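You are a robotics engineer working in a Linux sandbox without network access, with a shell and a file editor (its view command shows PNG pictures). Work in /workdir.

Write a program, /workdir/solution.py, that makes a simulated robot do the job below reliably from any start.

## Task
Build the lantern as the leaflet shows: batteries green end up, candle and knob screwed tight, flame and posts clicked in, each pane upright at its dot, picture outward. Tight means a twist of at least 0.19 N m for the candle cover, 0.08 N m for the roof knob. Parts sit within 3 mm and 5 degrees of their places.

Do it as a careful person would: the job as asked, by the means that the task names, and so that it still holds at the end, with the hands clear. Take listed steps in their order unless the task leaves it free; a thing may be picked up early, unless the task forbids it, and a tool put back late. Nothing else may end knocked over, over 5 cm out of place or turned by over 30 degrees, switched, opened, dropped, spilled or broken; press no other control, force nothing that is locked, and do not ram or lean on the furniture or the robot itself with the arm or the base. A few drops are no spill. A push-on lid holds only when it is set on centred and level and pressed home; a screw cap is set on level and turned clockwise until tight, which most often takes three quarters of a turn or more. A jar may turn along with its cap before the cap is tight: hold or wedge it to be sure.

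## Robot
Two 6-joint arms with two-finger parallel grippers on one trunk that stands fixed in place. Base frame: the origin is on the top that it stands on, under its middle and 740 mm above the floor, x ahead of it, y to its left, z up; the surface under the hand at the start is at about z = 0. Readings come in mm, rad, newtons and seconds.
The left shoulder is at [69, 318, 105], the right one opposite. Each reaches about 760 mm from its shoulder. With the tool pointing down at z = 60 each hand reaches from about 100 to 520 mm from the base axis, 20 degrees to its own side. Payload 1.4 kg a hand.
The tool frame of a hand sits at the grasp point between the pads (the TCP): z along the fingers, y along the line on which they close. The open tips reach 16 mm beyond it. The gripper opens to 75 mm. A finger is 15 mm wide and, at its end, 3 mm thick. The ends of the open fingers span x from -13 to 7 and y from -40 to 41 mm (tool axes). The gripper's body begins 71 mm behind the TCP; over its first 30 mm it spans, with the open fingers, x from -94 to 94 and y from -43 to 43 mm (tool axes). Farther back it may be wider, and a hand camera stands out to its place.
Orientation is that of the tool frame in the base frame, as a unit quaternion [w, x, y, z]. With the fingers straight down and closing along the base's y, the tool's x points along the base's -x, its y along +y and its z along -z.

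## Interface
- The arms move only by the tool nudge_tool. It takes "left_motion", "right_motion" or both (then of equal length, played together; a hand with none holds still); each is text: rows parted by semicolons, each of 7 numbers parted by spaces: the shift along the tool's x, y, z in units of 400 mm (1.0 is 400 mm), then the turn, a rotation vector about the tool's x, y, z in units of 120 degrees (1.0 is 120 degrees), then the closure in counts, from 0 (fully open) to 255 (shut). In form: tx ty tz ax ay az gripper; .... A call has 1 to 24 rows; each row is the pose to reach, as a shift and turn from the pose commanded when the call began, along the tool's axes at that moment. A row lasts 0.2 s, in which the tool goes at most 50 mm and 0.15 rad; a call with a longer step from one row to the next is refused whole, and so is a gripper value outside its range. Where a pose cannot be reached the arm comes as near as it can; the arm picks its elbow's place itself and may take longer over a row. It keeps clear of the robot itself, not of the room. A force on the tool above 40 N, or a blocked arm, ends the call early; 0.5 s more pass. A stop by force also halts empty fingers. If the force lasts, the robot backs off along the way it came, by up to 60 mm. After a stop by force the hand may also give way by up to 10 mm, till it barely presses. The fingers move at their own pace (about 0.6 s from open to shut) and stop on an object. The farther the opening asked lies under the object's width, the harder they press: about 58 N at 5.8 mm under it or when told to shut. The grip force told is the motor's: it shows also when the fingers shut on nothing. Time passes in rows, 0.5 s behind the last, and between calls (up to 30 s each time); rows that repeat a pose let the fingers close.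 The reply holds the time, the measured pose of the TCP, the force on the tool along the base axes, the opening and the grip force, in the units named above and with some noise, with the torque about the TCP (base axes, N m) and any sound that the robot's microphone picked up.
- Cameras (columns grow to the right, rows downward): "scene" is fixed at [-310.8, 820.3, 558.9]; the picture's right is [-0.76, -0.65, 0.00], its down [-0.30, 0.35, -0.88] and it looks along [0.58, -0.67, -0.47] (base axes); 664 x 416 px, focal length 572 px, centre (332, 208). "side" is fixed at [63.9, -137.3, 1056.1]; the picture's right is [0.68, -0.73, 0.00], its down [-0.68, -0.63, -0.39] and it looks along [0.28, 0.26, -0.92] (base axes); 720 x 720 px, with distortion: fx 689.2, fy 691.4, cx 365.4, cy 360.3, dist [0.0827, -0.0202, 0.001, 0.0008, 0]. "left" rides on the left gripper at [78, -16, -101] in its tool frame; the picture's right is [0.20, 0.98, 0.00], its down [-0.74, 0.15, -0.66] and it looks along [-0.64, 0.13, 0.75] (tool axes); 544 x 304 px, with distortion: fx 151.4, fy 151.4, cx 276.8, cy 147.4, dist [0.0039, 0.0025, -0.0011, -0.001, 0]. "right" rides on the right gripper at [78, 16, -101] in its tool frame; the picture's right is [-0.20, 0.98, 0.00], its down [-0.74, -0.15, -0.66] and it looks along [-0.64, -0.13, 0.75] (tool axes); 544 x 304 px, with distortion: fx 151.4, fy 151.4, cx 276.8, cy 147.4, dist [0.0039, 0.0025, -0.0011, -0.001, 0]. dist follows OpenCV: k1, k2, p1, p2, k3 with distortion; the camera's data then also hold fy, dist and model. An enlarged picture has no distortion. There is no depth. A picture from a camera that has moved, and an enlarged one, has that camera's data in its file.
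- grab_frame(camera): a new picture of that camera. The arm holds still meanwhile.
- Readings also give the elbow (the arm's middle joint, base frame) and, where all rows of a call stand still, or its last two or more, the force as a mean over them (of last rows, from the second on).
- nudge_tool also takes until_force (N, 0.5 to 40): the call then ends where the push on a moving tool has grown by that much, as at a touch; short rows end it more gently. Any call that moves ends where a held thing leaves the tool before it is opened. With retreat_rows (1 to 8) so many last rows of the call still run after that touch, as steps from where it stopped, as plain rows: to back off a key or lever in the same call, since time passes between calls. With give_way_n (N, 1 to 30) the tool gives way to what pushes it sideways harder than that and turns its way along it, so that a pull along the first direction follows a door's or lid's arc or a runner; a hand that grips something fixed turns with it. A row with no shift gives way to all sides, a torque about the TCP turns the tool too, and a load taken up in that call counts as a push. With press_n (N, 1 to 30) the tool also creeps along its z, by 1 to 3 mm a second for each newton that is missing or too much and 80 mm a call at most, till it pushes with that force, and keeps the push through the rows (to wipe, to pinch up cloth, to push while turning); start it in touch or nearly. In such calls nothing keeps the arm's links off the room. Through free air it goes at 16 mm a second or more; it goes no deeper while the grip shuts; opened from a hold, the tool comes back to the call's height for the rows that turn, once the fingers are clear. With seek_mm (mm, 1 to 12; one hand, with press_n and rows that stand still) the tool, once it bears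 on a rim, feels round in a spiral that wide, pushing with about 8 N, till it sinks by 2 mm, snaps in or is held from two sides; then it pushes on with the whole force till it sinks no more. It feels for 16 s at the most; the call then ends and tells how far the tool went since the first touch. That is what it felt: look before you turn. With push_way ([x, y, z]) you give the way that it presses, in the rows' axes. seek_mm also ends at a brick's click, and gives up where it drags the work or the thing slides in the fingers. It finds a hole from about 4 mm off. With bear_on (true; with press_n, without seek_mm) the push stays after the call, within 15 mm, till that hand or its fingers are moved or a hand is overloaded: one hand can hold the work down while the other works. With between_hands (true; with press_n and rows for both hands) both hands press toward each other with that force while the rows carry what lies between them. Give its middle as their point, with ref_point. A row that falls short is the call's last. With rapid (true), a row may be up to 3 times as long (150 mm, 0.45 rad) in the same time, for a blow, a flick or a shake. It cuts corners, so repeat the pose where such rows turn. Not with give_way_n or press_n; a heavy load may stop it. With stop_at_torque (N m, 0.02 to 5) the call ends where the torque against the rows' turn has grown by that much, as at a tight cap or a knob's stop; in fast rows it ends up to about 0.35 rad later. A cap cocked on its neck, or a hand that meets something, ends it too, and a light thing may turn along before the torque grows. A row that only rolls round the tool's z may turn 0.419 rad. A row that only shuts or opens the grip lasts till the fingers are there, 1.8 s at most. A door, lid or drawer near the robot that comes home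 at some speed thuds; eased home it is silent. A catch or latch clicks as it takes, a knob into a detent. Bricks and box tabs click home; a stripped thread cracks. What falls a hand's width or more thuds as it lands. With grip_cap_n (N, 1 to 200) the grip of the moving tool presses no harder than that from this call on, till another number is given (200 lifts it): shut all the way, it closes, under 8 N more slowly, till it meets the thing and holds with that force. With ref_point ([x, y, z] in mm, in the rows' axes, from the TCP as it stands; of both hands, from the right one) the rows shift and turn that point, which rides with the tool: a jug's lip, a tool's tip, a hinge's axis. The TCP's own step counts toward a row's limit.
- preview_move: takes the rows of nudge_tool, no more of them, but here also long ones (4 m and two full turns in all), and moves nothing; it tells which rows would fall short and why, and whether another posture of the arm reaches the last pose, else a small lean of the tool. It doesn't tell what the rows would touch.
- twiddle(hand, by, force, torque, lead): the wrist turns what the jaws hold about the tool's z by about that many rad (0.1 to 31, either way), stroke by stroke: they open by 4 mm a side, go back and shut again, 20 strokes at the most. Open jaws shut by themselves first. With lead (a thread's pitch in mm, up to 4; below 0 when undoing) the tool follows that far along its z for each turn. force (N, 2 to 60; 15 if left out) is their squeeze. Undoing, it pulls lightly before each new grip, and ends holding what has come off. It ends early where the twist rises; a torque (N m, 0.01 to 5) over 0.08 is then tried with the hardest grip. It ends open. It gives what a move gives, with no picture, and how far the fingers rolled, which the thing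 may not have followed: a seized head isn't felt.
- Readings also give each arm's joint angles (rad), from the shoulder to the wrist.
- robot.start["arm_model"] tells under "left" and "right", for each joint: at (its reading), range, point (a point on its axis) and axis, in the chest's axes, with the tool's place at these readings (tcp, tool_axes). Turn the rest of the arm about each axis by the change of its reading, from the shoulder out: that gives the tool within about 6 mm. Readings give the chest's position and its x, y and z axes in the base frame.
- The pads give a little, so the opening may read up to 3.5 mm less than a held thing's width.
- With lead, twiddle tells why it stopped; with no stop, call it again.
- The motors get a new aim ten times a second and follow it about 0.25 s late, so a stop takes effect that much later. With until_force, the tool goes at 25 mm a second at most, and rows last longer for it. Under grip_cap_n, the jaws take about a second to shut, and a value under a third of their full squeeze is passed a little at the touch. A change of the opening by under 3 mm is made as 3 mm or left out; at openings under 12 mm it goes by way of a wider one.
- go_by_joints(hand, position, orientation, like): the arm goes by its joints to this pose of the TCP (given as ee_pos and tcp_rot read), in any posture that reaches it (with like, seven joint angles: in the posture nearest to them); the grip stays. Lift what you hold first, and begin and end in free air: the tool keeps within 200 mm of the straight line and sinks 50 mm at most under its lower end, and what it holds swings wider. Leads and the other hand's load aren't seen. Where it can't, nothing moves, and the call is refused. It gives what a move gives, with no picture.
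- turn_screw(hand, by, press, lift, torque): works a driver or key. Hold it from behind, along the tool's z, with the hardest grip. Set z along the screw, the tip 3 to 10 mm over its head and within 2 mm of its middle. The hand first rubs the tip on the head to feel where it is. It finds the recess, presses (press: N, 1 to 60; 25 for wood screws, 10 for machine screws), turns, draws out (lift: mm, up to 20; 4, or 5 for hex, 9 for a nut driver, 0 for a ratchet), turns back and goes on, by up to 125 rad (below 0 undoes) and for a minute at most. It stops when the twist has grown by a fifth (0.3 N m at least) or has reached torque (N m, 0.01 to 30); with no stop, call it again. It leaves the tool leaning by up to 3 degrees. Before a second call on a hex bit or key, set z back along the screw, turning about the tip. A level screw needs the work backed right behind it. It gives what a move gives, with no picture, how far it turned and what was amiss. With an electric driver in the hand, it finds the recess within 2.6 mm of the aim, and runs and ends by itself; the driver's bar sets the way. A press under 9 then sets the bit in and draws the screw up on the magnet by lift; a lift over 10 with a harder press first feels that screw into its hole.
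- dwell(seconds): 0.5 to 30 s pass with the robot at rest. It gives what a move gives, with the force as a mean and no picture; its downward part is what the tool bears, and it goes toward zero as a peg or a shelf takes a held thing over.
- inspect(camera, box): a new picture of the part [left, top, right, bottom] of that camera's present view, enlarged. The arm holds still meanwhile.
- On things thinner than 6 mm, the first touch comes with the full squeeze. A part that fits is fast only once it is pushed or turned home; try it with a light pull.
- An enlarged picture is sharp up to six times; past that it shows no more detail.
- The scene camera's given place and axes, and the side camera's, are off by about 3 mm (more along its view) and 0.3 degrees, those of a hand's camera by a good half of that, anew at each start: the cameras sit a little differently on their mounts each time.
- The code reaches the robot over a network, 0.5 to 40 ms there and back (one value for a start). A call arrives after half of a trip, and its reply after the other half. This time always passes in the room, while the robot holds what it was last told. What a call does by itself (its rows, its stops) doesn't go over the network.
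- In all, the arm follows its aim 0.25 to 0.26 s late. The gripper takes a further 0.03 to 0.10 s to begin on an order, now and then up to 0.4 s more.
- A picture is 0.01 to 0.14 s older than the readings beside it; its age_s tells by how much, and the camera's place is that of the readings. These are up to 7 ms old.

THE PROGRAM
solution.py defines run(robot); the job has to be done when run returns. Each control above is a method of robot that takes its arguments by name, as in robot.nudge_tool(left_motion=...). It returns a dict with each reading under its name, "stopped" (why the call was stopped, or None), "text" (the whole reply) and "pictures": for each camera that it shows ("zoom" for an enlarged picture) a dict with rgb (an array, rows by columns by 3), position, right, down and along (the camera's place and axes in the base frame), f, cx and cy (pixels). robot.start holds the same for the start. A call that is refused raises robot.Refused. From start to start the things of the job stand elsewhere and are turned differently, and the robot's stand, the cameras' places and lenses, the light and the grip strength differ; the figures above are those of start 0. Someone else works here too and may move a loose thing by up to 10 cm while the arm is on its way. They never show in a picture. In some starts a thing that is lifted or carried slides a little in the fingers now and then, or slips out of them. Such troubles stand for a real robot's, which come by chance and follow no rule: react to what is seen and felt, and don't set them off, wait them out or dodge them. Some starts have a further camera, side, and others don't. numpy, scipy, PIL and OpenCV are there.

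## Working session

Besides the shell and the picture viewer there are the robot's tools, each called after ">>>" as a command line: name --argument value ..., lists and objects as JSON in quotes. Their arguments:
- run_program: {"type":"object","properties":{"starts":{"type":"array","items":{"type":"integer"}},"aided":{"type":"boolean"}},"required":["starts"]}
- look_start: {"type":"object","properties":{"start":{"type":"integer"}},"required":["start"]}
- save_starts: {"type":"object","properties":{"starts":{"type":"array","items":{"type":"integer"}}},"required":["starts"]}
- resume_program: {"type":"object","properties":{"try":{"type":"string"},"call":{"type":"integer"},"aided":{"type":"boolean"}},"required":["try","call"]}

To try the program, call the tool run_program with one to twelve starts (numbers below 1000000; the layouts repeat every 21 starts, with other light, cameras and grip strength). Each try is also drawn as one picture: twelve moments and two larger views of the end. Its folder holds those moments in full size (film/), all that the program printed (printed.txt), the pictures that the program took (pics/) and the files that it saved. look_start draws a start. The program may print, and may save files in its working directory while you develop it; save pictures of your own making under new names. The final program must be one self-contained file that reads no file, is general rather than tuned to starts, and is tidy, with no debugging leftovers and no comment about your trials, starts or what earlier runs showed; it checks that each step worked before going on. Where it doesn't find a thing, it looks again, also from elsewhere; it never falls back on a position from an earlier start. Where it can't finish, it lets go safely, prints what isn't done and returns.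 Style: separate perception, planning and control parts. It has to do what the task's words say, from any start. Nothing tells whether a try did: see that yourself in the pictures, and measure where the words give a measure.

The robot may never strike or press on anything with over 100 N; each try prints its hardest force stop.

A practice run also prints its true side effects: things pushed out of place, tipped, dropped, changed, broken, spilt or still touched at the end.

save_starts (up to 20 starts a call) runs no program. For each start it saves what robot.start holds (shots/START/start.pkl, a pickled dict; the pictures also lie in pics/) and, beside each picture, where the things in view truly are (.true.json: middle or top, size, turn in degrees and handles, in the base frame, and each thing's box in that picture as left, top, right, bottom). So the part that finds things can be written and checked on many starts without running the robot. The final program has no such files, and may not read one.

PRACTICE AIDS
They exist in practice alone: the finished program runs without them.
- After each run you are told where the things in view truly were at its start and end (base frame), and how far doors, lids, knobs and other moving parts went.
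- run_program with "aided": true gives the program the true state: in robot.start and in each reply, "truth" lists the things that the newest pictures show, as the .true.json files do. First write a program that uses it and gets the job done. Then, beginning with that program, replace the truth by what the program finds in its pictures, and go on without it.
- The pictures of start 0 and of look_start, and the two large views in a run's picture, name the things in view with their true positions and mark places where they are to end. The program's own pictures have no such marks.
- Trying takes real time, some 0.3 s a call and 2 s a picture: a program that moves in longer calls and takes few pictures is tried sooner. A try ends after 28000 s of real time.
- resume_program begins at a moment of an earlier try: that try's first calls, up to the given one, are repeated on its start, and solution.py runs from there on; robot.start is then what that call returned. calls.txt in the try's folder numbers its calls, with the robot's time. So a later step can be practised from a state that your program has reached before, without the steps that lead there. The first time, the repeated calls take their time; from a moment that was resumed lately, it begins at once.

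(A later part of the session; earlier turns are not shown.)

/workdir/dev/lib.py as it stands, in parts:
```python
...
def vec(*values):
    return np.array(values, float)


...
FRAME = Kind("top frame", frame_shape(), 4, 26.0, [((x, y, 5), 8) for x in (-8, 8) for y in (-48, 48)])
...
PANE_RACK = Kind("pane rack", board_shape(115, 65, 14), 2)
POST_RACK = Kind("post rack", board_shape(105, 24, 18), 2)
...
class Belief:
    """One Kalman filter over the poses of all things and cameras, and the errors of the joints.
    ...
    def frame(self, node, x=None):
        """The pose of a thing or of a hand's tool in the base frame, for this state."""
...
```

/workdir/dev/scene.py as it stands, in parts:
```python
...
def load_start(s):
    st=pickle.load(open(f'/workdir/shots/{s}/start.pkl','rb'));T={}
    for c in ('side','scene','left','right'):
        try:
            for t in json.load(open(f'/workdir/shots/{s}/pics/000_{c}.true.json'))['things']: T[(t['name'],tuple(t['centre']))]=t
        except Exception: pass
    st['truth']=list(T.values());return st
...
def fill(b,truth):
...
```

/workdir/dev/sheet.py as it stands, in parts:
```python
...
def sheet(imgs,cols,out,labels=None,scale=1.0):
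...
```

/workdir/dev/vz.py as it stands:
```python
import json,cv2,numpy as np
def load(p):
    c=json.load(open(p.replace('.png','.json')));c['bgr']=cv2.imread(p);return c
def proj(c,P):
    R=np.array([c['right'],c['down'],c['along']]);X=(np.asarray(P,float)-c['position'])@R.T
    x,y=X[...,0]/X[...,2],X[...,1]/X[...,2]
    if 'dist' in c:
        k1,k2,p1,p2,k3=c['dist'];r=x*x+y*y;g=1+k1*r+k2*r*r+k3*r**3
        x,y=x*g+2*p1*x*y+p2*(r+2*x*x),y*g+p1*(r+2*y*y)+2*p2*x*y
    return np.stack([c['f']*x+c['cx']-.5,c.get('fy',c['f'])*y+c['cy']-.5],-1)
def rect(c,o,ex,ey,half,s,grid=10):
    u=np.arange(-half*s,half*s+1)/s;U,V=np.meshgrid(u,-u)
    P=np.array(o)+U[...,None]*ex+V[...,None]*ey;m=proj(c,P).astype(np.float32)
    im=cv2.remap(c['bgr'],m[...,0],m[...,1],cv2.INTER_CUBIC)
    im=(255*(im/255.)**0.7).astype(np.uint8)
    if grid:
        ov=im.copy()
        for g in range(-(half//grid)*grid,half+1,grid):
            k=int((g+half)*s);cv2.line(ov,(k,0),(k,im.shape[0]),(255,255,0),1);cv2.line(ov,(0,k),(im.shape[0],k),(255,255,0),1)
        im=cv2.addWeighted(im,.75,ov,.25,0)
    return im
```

View /workdir/view/a.png

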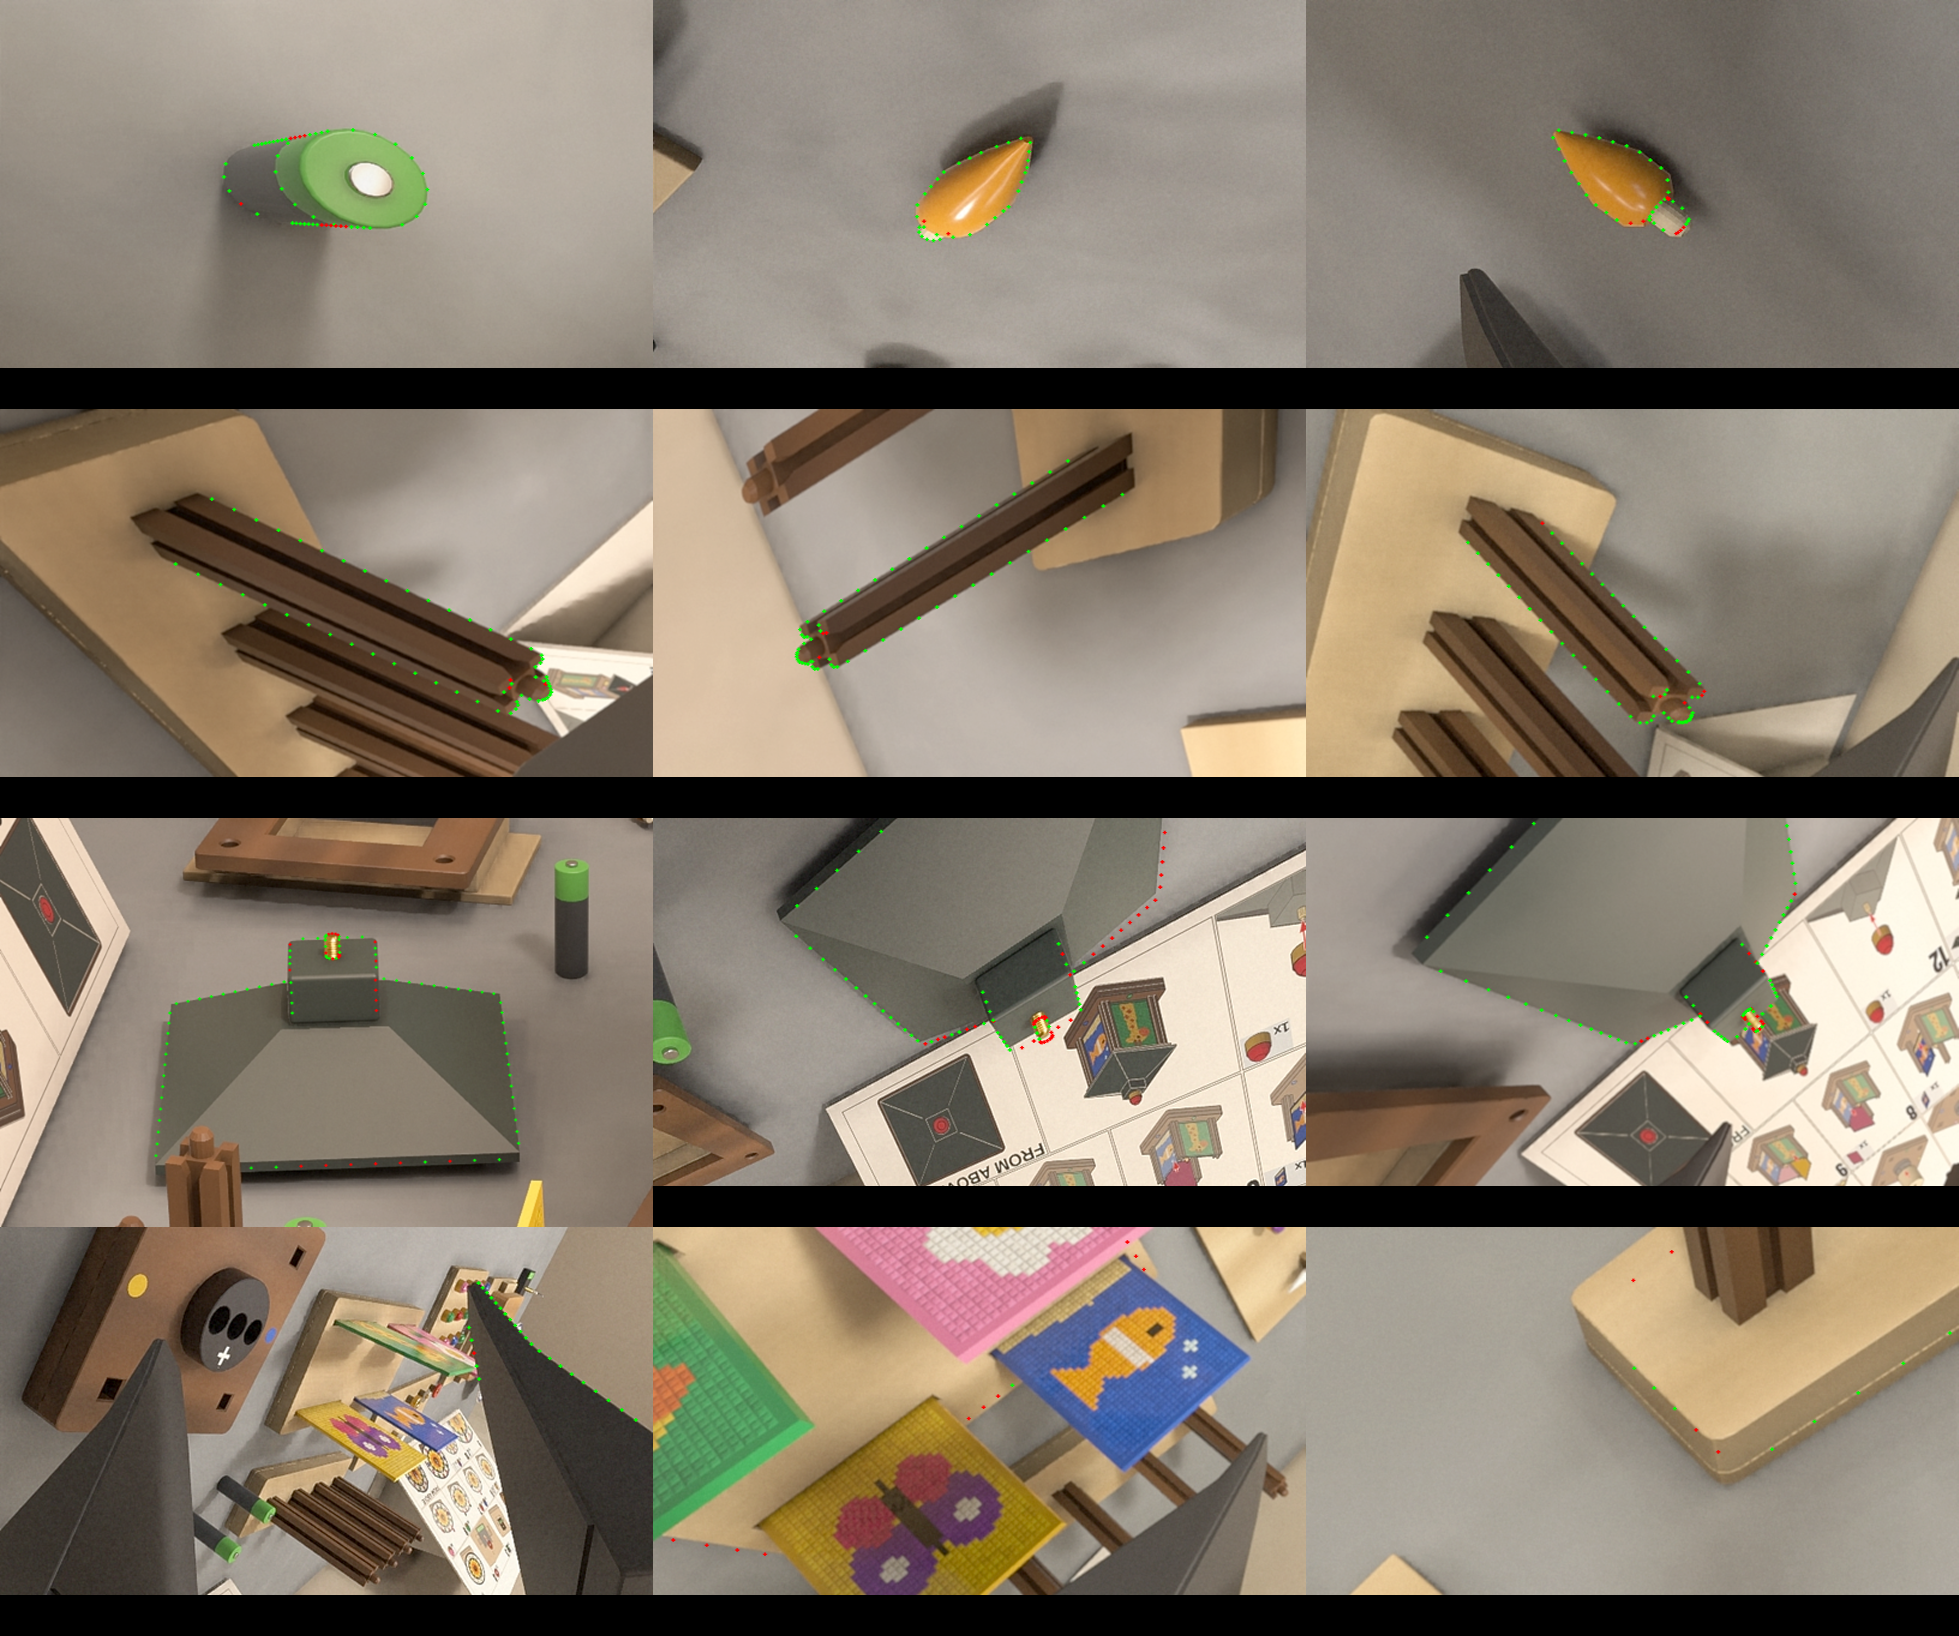

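```bash
cd /workdir/dev; cat > t4.py <<'E'
from scene import *
from vz import *;from sheet import sheet
ims=[]
for s,cam in((0,'side'),(4,'side'),(10,'side')):
    st=load_start(s);b=Belief(st);th=fill(b,st['truth']);c=load(f'/workdir/shots/{s}/pics/000_{cam}.png')
    for T,z,h in((b.frame(th[PANE_RACK][0]),14,130),(b.frame(th[POST_RACK][0]),19,130),(b.frame(th[FRAME][0]),4,130)):
        ims.append(rect(c,[*T[:2,3],z],T[:3,0],T[:3,1],h,2,20)[100:420])
for s,p in((0,(270,-90)),(3,(267,-32)),(7,(283,-25))):
    c=load(f'/workdir/shots/{s}/pics/000_side.png');ims.append(rect(c,[*p,18],vec(0,-1,0),vec(1,0,0),130,2,20)[100:420])
sheet(ims,3,'/workdir/view/a.png')
E
python3 t4.py
```

```text
(no output)
```

View /workdir/view/a.png

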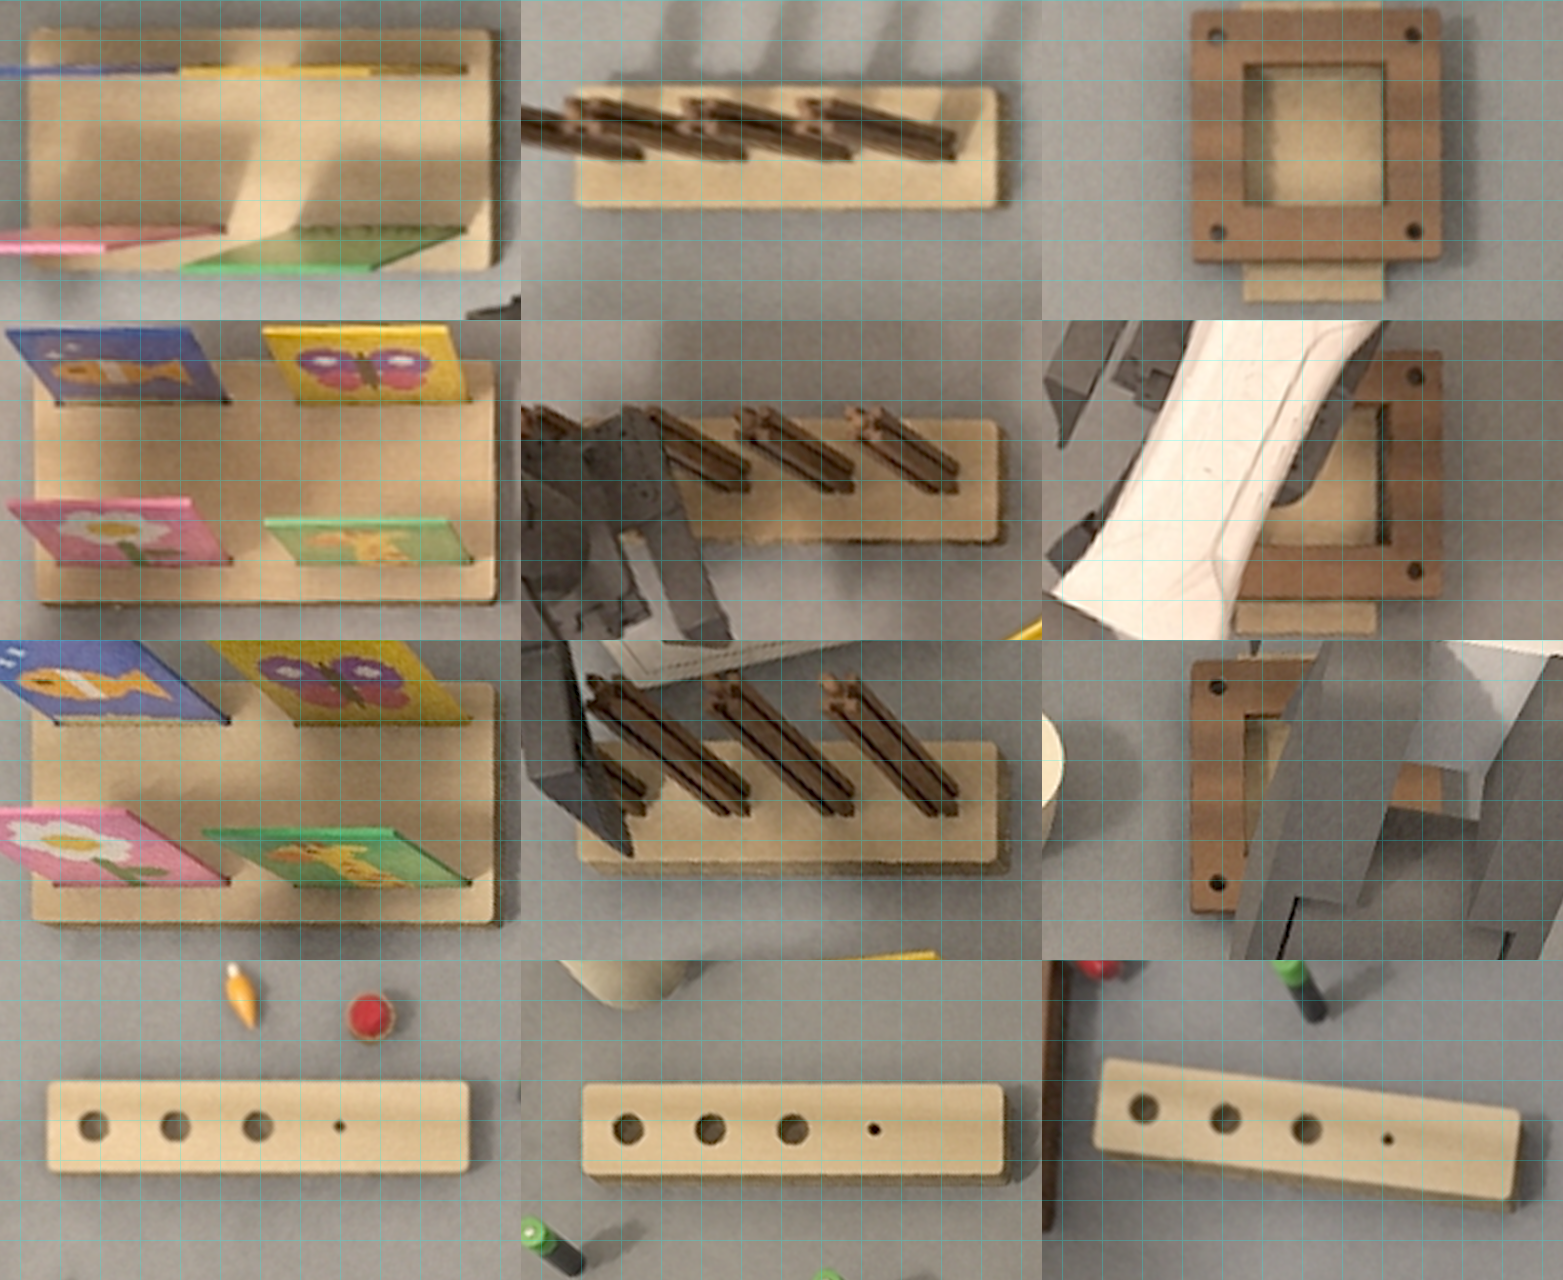

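```bash
cd /workdir && ls && wc -l src/*.py dev/*.py && cat dev/build.sh && cat src/a_geometry.py src/b_shape.py
```

```text
dev
pics
runs
shots
solution.py
src
start0
view
   157 src/a_geometry.py
   183 src/b_shape.py
   109 src/c_parts.py
   131 src/d_robot.py
   219 src/e_fit.py
   180 src/f_belief.py
   108 src/g_eyes.py
   212 src/i_plan.py
   117 src/j_control.py
    16 dev/cal1.py
    25 dev/cal2.py
    28 dev/cal3.py
    32 dev/cal4.py
    30 dev/cal5.py
    11 dev/draw.py
     8 dev/grip1.py
    41 dev/harness.py
    37 dev/k0.py
  1416 dev/lib.py
    12 dev/prof.py
    29 dev/reach.py
    30 dev/refine.py
    31 dev/scene.py
    21 dev/shapes.py
    18 dev/sheet.py
    16 dev/t1.py
    23 dev/t2.py
    11 dev/t3.py
    10 dev/t4.py
     7 dev/truth.py
    21 dev/vz.py
  3289 total
#!/bin/bash
cd /workdir; cat src/*.py > dev/lib.py
"""Builds the lantern kit with a two-armed robot.

Parts of this file: geometry, models of the parts and of the robot, perception,
planning, control, and the job itself.  Lengths are in mm and angles in rad;
a pose is a 4 x 4 matrix.
"""
import itertools
import math

import cv2
import numpy as np
from scipy.sparse.csgraph import dijkstra
from scipy.spatial import ConvexHull
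from scipy.spatial.distance import cdist
from scipy.spatial.transform import Rotation

# ============================================================================
# Geometry
# ============================================================================

DEG = math.pi / 180
UP = np.array([0.0, 0.0, 1.0])


def vec(*values):
    return np.array(values, float)


def unit(v):
    v = np.asarray(v, float)
    return v / (np.linalg.norm(v, axis=-1, keepdims=True) + 1e-12)


def norm(v):
    return float(np.linalg.norm(v))


def wrap(angle, period=2 * math.pi):
    return (angle + period / 2) % period - period / 2


def pose(rotation=None, position=None):
    T = np.eye(4)
    if rotation is not None:
        T[:3, :3] = rotation
    if position is not None:
        T[:3, 3] = position
    return T


def shift(x=0.0, y=0.0, z=0.0):
    return pose(None, (x, y, z))


def turn_x(a):
    c, s = math.cos(a), math.sin(a)
    return np.array([[1, 0, 0, 0], [0, c, -s, 0], [0, s, c, 0], [0, 0, 0, 1.0]])


def turn_y(a):
    c, s = math.cos(a), math.sin(a)
    return np.array([[c, 0, s, 0], [0, 1, 0, 0], [-s, 0, c, 0], [0, 0, 0, 1.0]])


def turn_z(a):
    c, s = math.cos(a), math.sin(a)
    return np.array([[c, -s, 0, 0], [s, c, 0, 0], [0, 0, 1, 0], [0, 0, 0, 1.0]])


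def inverse(T):
    return pose(T[:3, :3].T, -T[:3, :3].T @ T[:3, 3])


def apply(T, points):
    return np.asarray(points, float) @ T[:3, :3].T + T[:3, 3]


def rotation_of(rotvec):
    return cv2.Rodrigues(np.ascontiguousarray(rotvec, float))[0]


def rotvec_of(R):
    return Rotation.from_matrix(R[:3, :3]).as_rotvec()


def nudge_of(twist):
    """The pose for a shift and a rotation vector, given as six numbers."""
    return pose(rotation_of(twist[3:6]), twist[:3])


def twist_of(T):
    return np.concatenate([T[:3, 3], rotvec_of(T)])


def yaw_of(T):
    return math.atan2(T[1, 0], T[0, 0])


def tilt_of(T):
    return math.acos(np.clip(T[2, 2], -1, 1))


def standing(x, y, z=0.0, yaw=0.0):
    return shift(x, y, z) @ turn_z(yaw)


def along(axis, position=(0, 0, 0), hint=(1.0, 0.0, 0.0)):
    """A pose whose z is this axis and whose x is near the hint."""
    z = unit(axis)
    y = np.cross(z, hint)
    if norm(y) < 1e-3:
        y = np.cross(z, np.roll(hint, 1) + 0.1)
    y = unit(y)
    return pose(np.column_stack([np.cross(y, z), y, z]), position)


def blend(A, B, share):
    """The pose this share of the way from A to B."""
    R = A[:3, :3] @ rotation_of(share * rotvec_of(A[:3, :3].T @ B[:3, :3]))
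    return pose(R, A[:3, 3] + share * (B[:3, 3] - A[:3, 3]))


def gap_between(A, B):
    """Distance and angle between two poses."""
    return norm(A[:3, 3] - B[:3, 3]), norm(rotvec_of(A[:3, :3].T @ B[:3, :3]))



def about(point, T):
    """The motion T carried out about this point."""
    return shift(*point) @ T @ shift(*-np.asarray(point, float))


def turn_onto(a, b):
    """The least turn that takes direction a to direction b."""
    axis = np.cross(unit(a), unit(b))
    return pose(rotation_of(unit(axis) * math.atan2(norm(axis), unit(a) @ unit(b))))


def adjoint(T):
    """Takes a twist in the frame T to the frame that T is given in."""
    A = np.zeros((6, 6))
    A[:3, :3] = A[3:, 3:] = T[:3, :3]
    x, y, z = T[:3, 3]
    A[:3, 3:] = np.array([[0, -z, y], [z, 0, -x], [-y, x, 0]]) @ T[:3, :3]
    return A


def turns(axis, angles):
    """A stack of turns about axis 0, 1 or 2."""
    T = np.zeros((len(angles), 4, 4))
    a, b = (axis + 1) % 3, (axis + 2) % 3
    T[:, axis, axis] = T[:, 3, 3] = 1
    T[:, a, a] = T[:, b, b] = np.cos(angles)
    T[:, b, a] = np.sin(angles)
    T[:, a, b] = -T[:, b, a]
    return T

# ============================================================================
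# Models: shapes
# ============================================================================

# Log brightness, log red/green and log blue/green against the table top, and their spreads.
MATERIALS = {
    "any": ((0.0, 0.0, 0.0), (99.0, 99.0, 99.0)),
    "brown": ((-0.45, 0.28, -0.23), (0.70, 0.14, 0.17)),
    "hollow": ((-1.50, 0.20, -0.15), (0.70, 0.25, 0.25)),
    "black": ((-0.90, -0.01, 0.02), (0.70, 0.10, 0.12)),
    "white": ((0.65, 0.00, 0.00), (0.45, 0.10, 0.12)),
    "wax": ((0.35, 0.00, -0.13), (0.55, 0.08, 0.11)),
    "wax top": ((0.60, 0.00, -0.10), (0.50, 0.08, 0.11)),
    "finger": ((-1.00, 0.00, 0.00), (0.65, 0.10, 0.12)),
    "wood": ((0.15, 0.10, -0.30), (0.55, 0.09, 0.14)),
    "slate": ((-0.65, -0.11, -0.05), (0.60, 0.08, 0.10)),
    "lime": ((-0.15, -0.50, -0.60), (0.70, 0.22, 0.28)),
    "green": ((-0.30, -0.65, -0.42), (0.70, 0.30, 0.22)),
    "blue": ((-0.15, -0.30, 0.58), (0.70, 0.25, 0.27)),
    "pink": ((0.20, 0.48, 0.22), (0.70, 0.22, 0.16)),
    "yellow": ((0.05, 0.17, -1.00), (0.70, 0.15, 0.42)),
    "orange": ((0.10, 0.40, -0.95), (0.70, 0.18, 0.42)),
    "red": ((-0.45, 1.05, 0.10), (0.70, 0.42, 0.25)),
    "brass": ((-0.35, 0.25, -0.80), (0.85, 0.18, 0.40)),
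}
MATERIAL_INDEX = {name: k for k, name in enumerate(MATERIALS)}
MATERIAL_MEAN = np.array([m for m, _ in MATERIALS.values()], np.float32)
MATERIAL_SPREAD = np.array([s for _, s in MATERIALS.values()], np.float32)


class Solid:
    """A convex body, as its corners and its bounding planes."""

    def __init__(self, corners):
        hull = ConvexHull(corners)
        self.corners = np.asarray(corners, float)[hull.vertices]
        self.seams = np.asarray(corners, float)[np.vstack([hull.simplices[:, [k, k - 1]] for k in range(3)])]
        self.planes = np.unique(hull.equations.round(6), axis=0)
        self.centre = (self.corners.min(0) + self.corners.max(0)) / 2
        self.radius = np.linalg.norm(self.corners - self.centre, axis=1).max()

    def hides(self, eye, points, skin):
        """Which points lie behind this body, grown by skin, as seen from the eye."""
        start = self.planes[:, :3] @ eye + self.planes[:, 3] - skin
        slope = (points - eye) @ self.planes[:, :3].T
        with np.errstate(divide="ignore", invalid="ignore"):
            reach = -start / slope
        enter = np.where(slope < 0, reach, 0.0).max(1)
        leave = np.where(slope >= 0, reach, 1.0).min(1)
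        return np.maximum(enter, 0.0) < np.minimum(leave, 1.0)

    def distance(self, points):
        """A lower bound of the points' distance from the body; negative inside."""
        return (points @ self.planes[:, :3].T + self.planes[:, 3]).max(-1)


def box_corners(x, y, z):
    return np.array(list(itertools.product(x, y, z)), float)


def square(half, z):
    return box_corners((-half, half), (-half, half), (z,))


def ring(radius, z, centre=(0, 0), count=16):
    a = np.arange(count) * 2 * math.pi / count
    return np.column_stack([centre[0] + radius * np.cos(a), centre[1] + radius * np.sin(a), np.full(count, z)])


class Shape:
    """What a thing looks like: samples of its edges, round flanks, and convex bodies.

    An edge sample is a row of: point, tangent, and for each of its two faces the
    normal and the way that leads into that face; then the two materials.
    """

    def __init__(self):
        self.samples = np.zeros((0, 20))
        self.flanks = []
        self.solids = []

    def body(self, *corners):
        self.solids.append(Solid(np.vstack(corners)))
        return self

    def add(self, points, tangent, normals, ways, materials):
        columns = [points, tangent, normals[0], ways[0], normals[1], ways[1]]
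        rows = [np.broadcast_to(c, np.shape(points)) for c in columns]
        ids = np.broadcast_to([MATERIAL_INDEX[m] for m in materials], (len(points), 2))
        self.samples = np.vstack([self.samples, np.hstack(rows + [ids])])

    def sweep(self, outline, outward, profile, materials, skip=()):
        """Edges of a profile of (offset, z), listed with the body on its left, run round an outline."""
        tangent = np.cross(UP, outward)
        steps = unit(np.diff(np.array(profile, float), axis=0))
        for k in range(1, len(profile) - 1):
            if k in skip:
                continue
            ways = [sign * (outward * step[0] + UP * step[1]) for sign, step in ((-1, steps[k - 1]), (1, steps[k]))]
            normals = [outward * step[1] - UP * step[0] for step in steps[k - 1:k + 1]]
            points = outline + outward * profile[k][0] + UP * profile[k][1]
            self.add(points, tangent, normals, ways, materials[k - 1:k + 1])
        return self

    def lathe(self, profile, materials, centre=(0, 0), count=24, skip=(), flanks=()):
        """A round form; the profile's offsets are radii."""
        outward = ring(1.0, 0.0, count=count)
        for k in flanks:
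            self.flanks.append((vec(*centre, 0), profile[k], profile[k + 1], MATERIAL_INDEX[materials[k]]))
        return self.sweep(vec(*centre, 0), outward, profile, materials, skip)

    def oblong(self, half, profile, materials, centre=(0, 0), count=(8, 8), inset=0.0, skip=()):
        """A rectangular form; the profile's offsets add to the half sizes."""
        for axis, sign in itertools.product((0, 1), (-1, 1)):
            n = count[1 - axis]
            outline, outward = np.zeros((n, 3)), np.zeros((n, 3))
            outline[:, axis], outward[:, axis] = sign * half[axis], sign
            outline[:, 1 - axis] = (half[1 - axis] - inset) * ((np.arange(n) + 0.5) * 2 / max(n, 1) - 1)
            self.sweep(outline + vec(*centre, 0), outward, profile, materials, skip)
        return self

    def line(self, start, end, normals, materials, count):
        """A straight outer edge between two faces with these normals."""
        tangent = unit(np.subtract(end, start))
        first, second = (unit(n - tangent * (tangent @ n)) for n in np.array(normals, float))
        ways = unit(first * (first @ second) - second), unit(second * (first @ second) - first)
        share = ((np.arange(count) + 0.5) / count)[:, None]
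        self.add(start + share * np.subtract(end, start), tangent, (first, second), ways, materials)
        return self

    def uprights(self, half, heights, material, centre=(0, 0), count=8):
        """The four upright edges of a block."""
        for sx, sy in itertools.product((-1, 1), (-1, 1)):
            x, y = centre[0] + sx * half[0], centre[1] + sy * half[1]
            self.line(vec(x, y, heights[0]), vec(x, y, heights[1]), [(sx, 0, 0), (0, sy, 0)], (material,) * 2, count)
        return self

    def edges(self, eye):
        """The edges that face the eye: points, tangents, ways into the inner face, both materials."""
        S = self.samples
        sight = unit(eye - S[:, 0:3])
        first, second = (sight * S[:, 6:9]).sum(1) > 0.03, (sight * S[:, 12:15]).sum(1) > 0.03
        keep = (first != second) | (first & (S[:, 18] != S[:, 19]))
        way = np.where(first[:, None], S[:, 9:12], S[:, 15:18])
        inner = np.where(first, S[:, 18], S[:, 19])
        outer = np.where(first & second, S[:, 19], 0)
        rows = [np.column_stack([S[:, 0:6], way, inner, outer])[keep]]
        for centre, (r0, z0), (r1, z1), material in self.flanks:
            e = eye - centre
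            cosine = (r0 + (r1 - r0) / (z1 - z0) * (e[2] - z0)) / (math.hypot(e[0], e[1]) + 1e-9)
            if abs(cosine) < 0.98:
                count = int(np.clip(abs(z1 - z0) / 2.5, 2, 14))
                share = ((np.arange(count) + 0.5) / count)[:, None]
                for sign in (-1, 1):
                    a = math.atan2(e[1], e[0]) + sign * math.acos(cosine)
                    out = vec(math.cos(a), math.sin(a), 0)
                    step = out * (r1 - r0) + UP * (z1 - z0)
                    rest = np.concatenate([unit(step), -out, [material, 0]])
                    rows.append(np.hstack([centre + out * r0 + UP * z0 + share * step, np.tile(rest, (count, 1))]))
        return np.vstack(rows)



class Kind:
    """A sort of thing: its shape, how many turns about z leave it alike (0: any), and its width in a grip.

    A hold is a point of it between the pads, which close along its y, and how far that point
    lies inside the fingers' outline.
    """

    def __init__(self, name, shape, folds=1, width=0.0, holds=(), tilts=(0, 12, 22, 32, 42), skin=0.4):
        self.name, self.shape, self.folds, self.width, self.skin = name, shape, folds, width, skin
        self.holds, self.tilts = holds, tilts
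        corners = np.vstack([solid.corners for solid in shape.solids])
        self.low, self.high = corners.min(0), corners.max(0)
        self.middle = (self.low + self.high) / 2
        self.corners = box_corners(*zip(self.low, self.high))
        self.radius = float(np.linalg.norm(corners[:, :2], axis=1).max())
        seams = np.vstack([solid.seams for solid in shape.solids])
        share = np.linspace(0, 1, 15)[:, None, None]
        points = np.vstack([corners, (seams[:, 0] * share + seams[:, 1] * (1 - share)).reshape(-1, 3)])
        self.points = points[np.unique(np.round(points / max(7.0, self.radius / 5)), axis=0, return_index=True)[1]]
```

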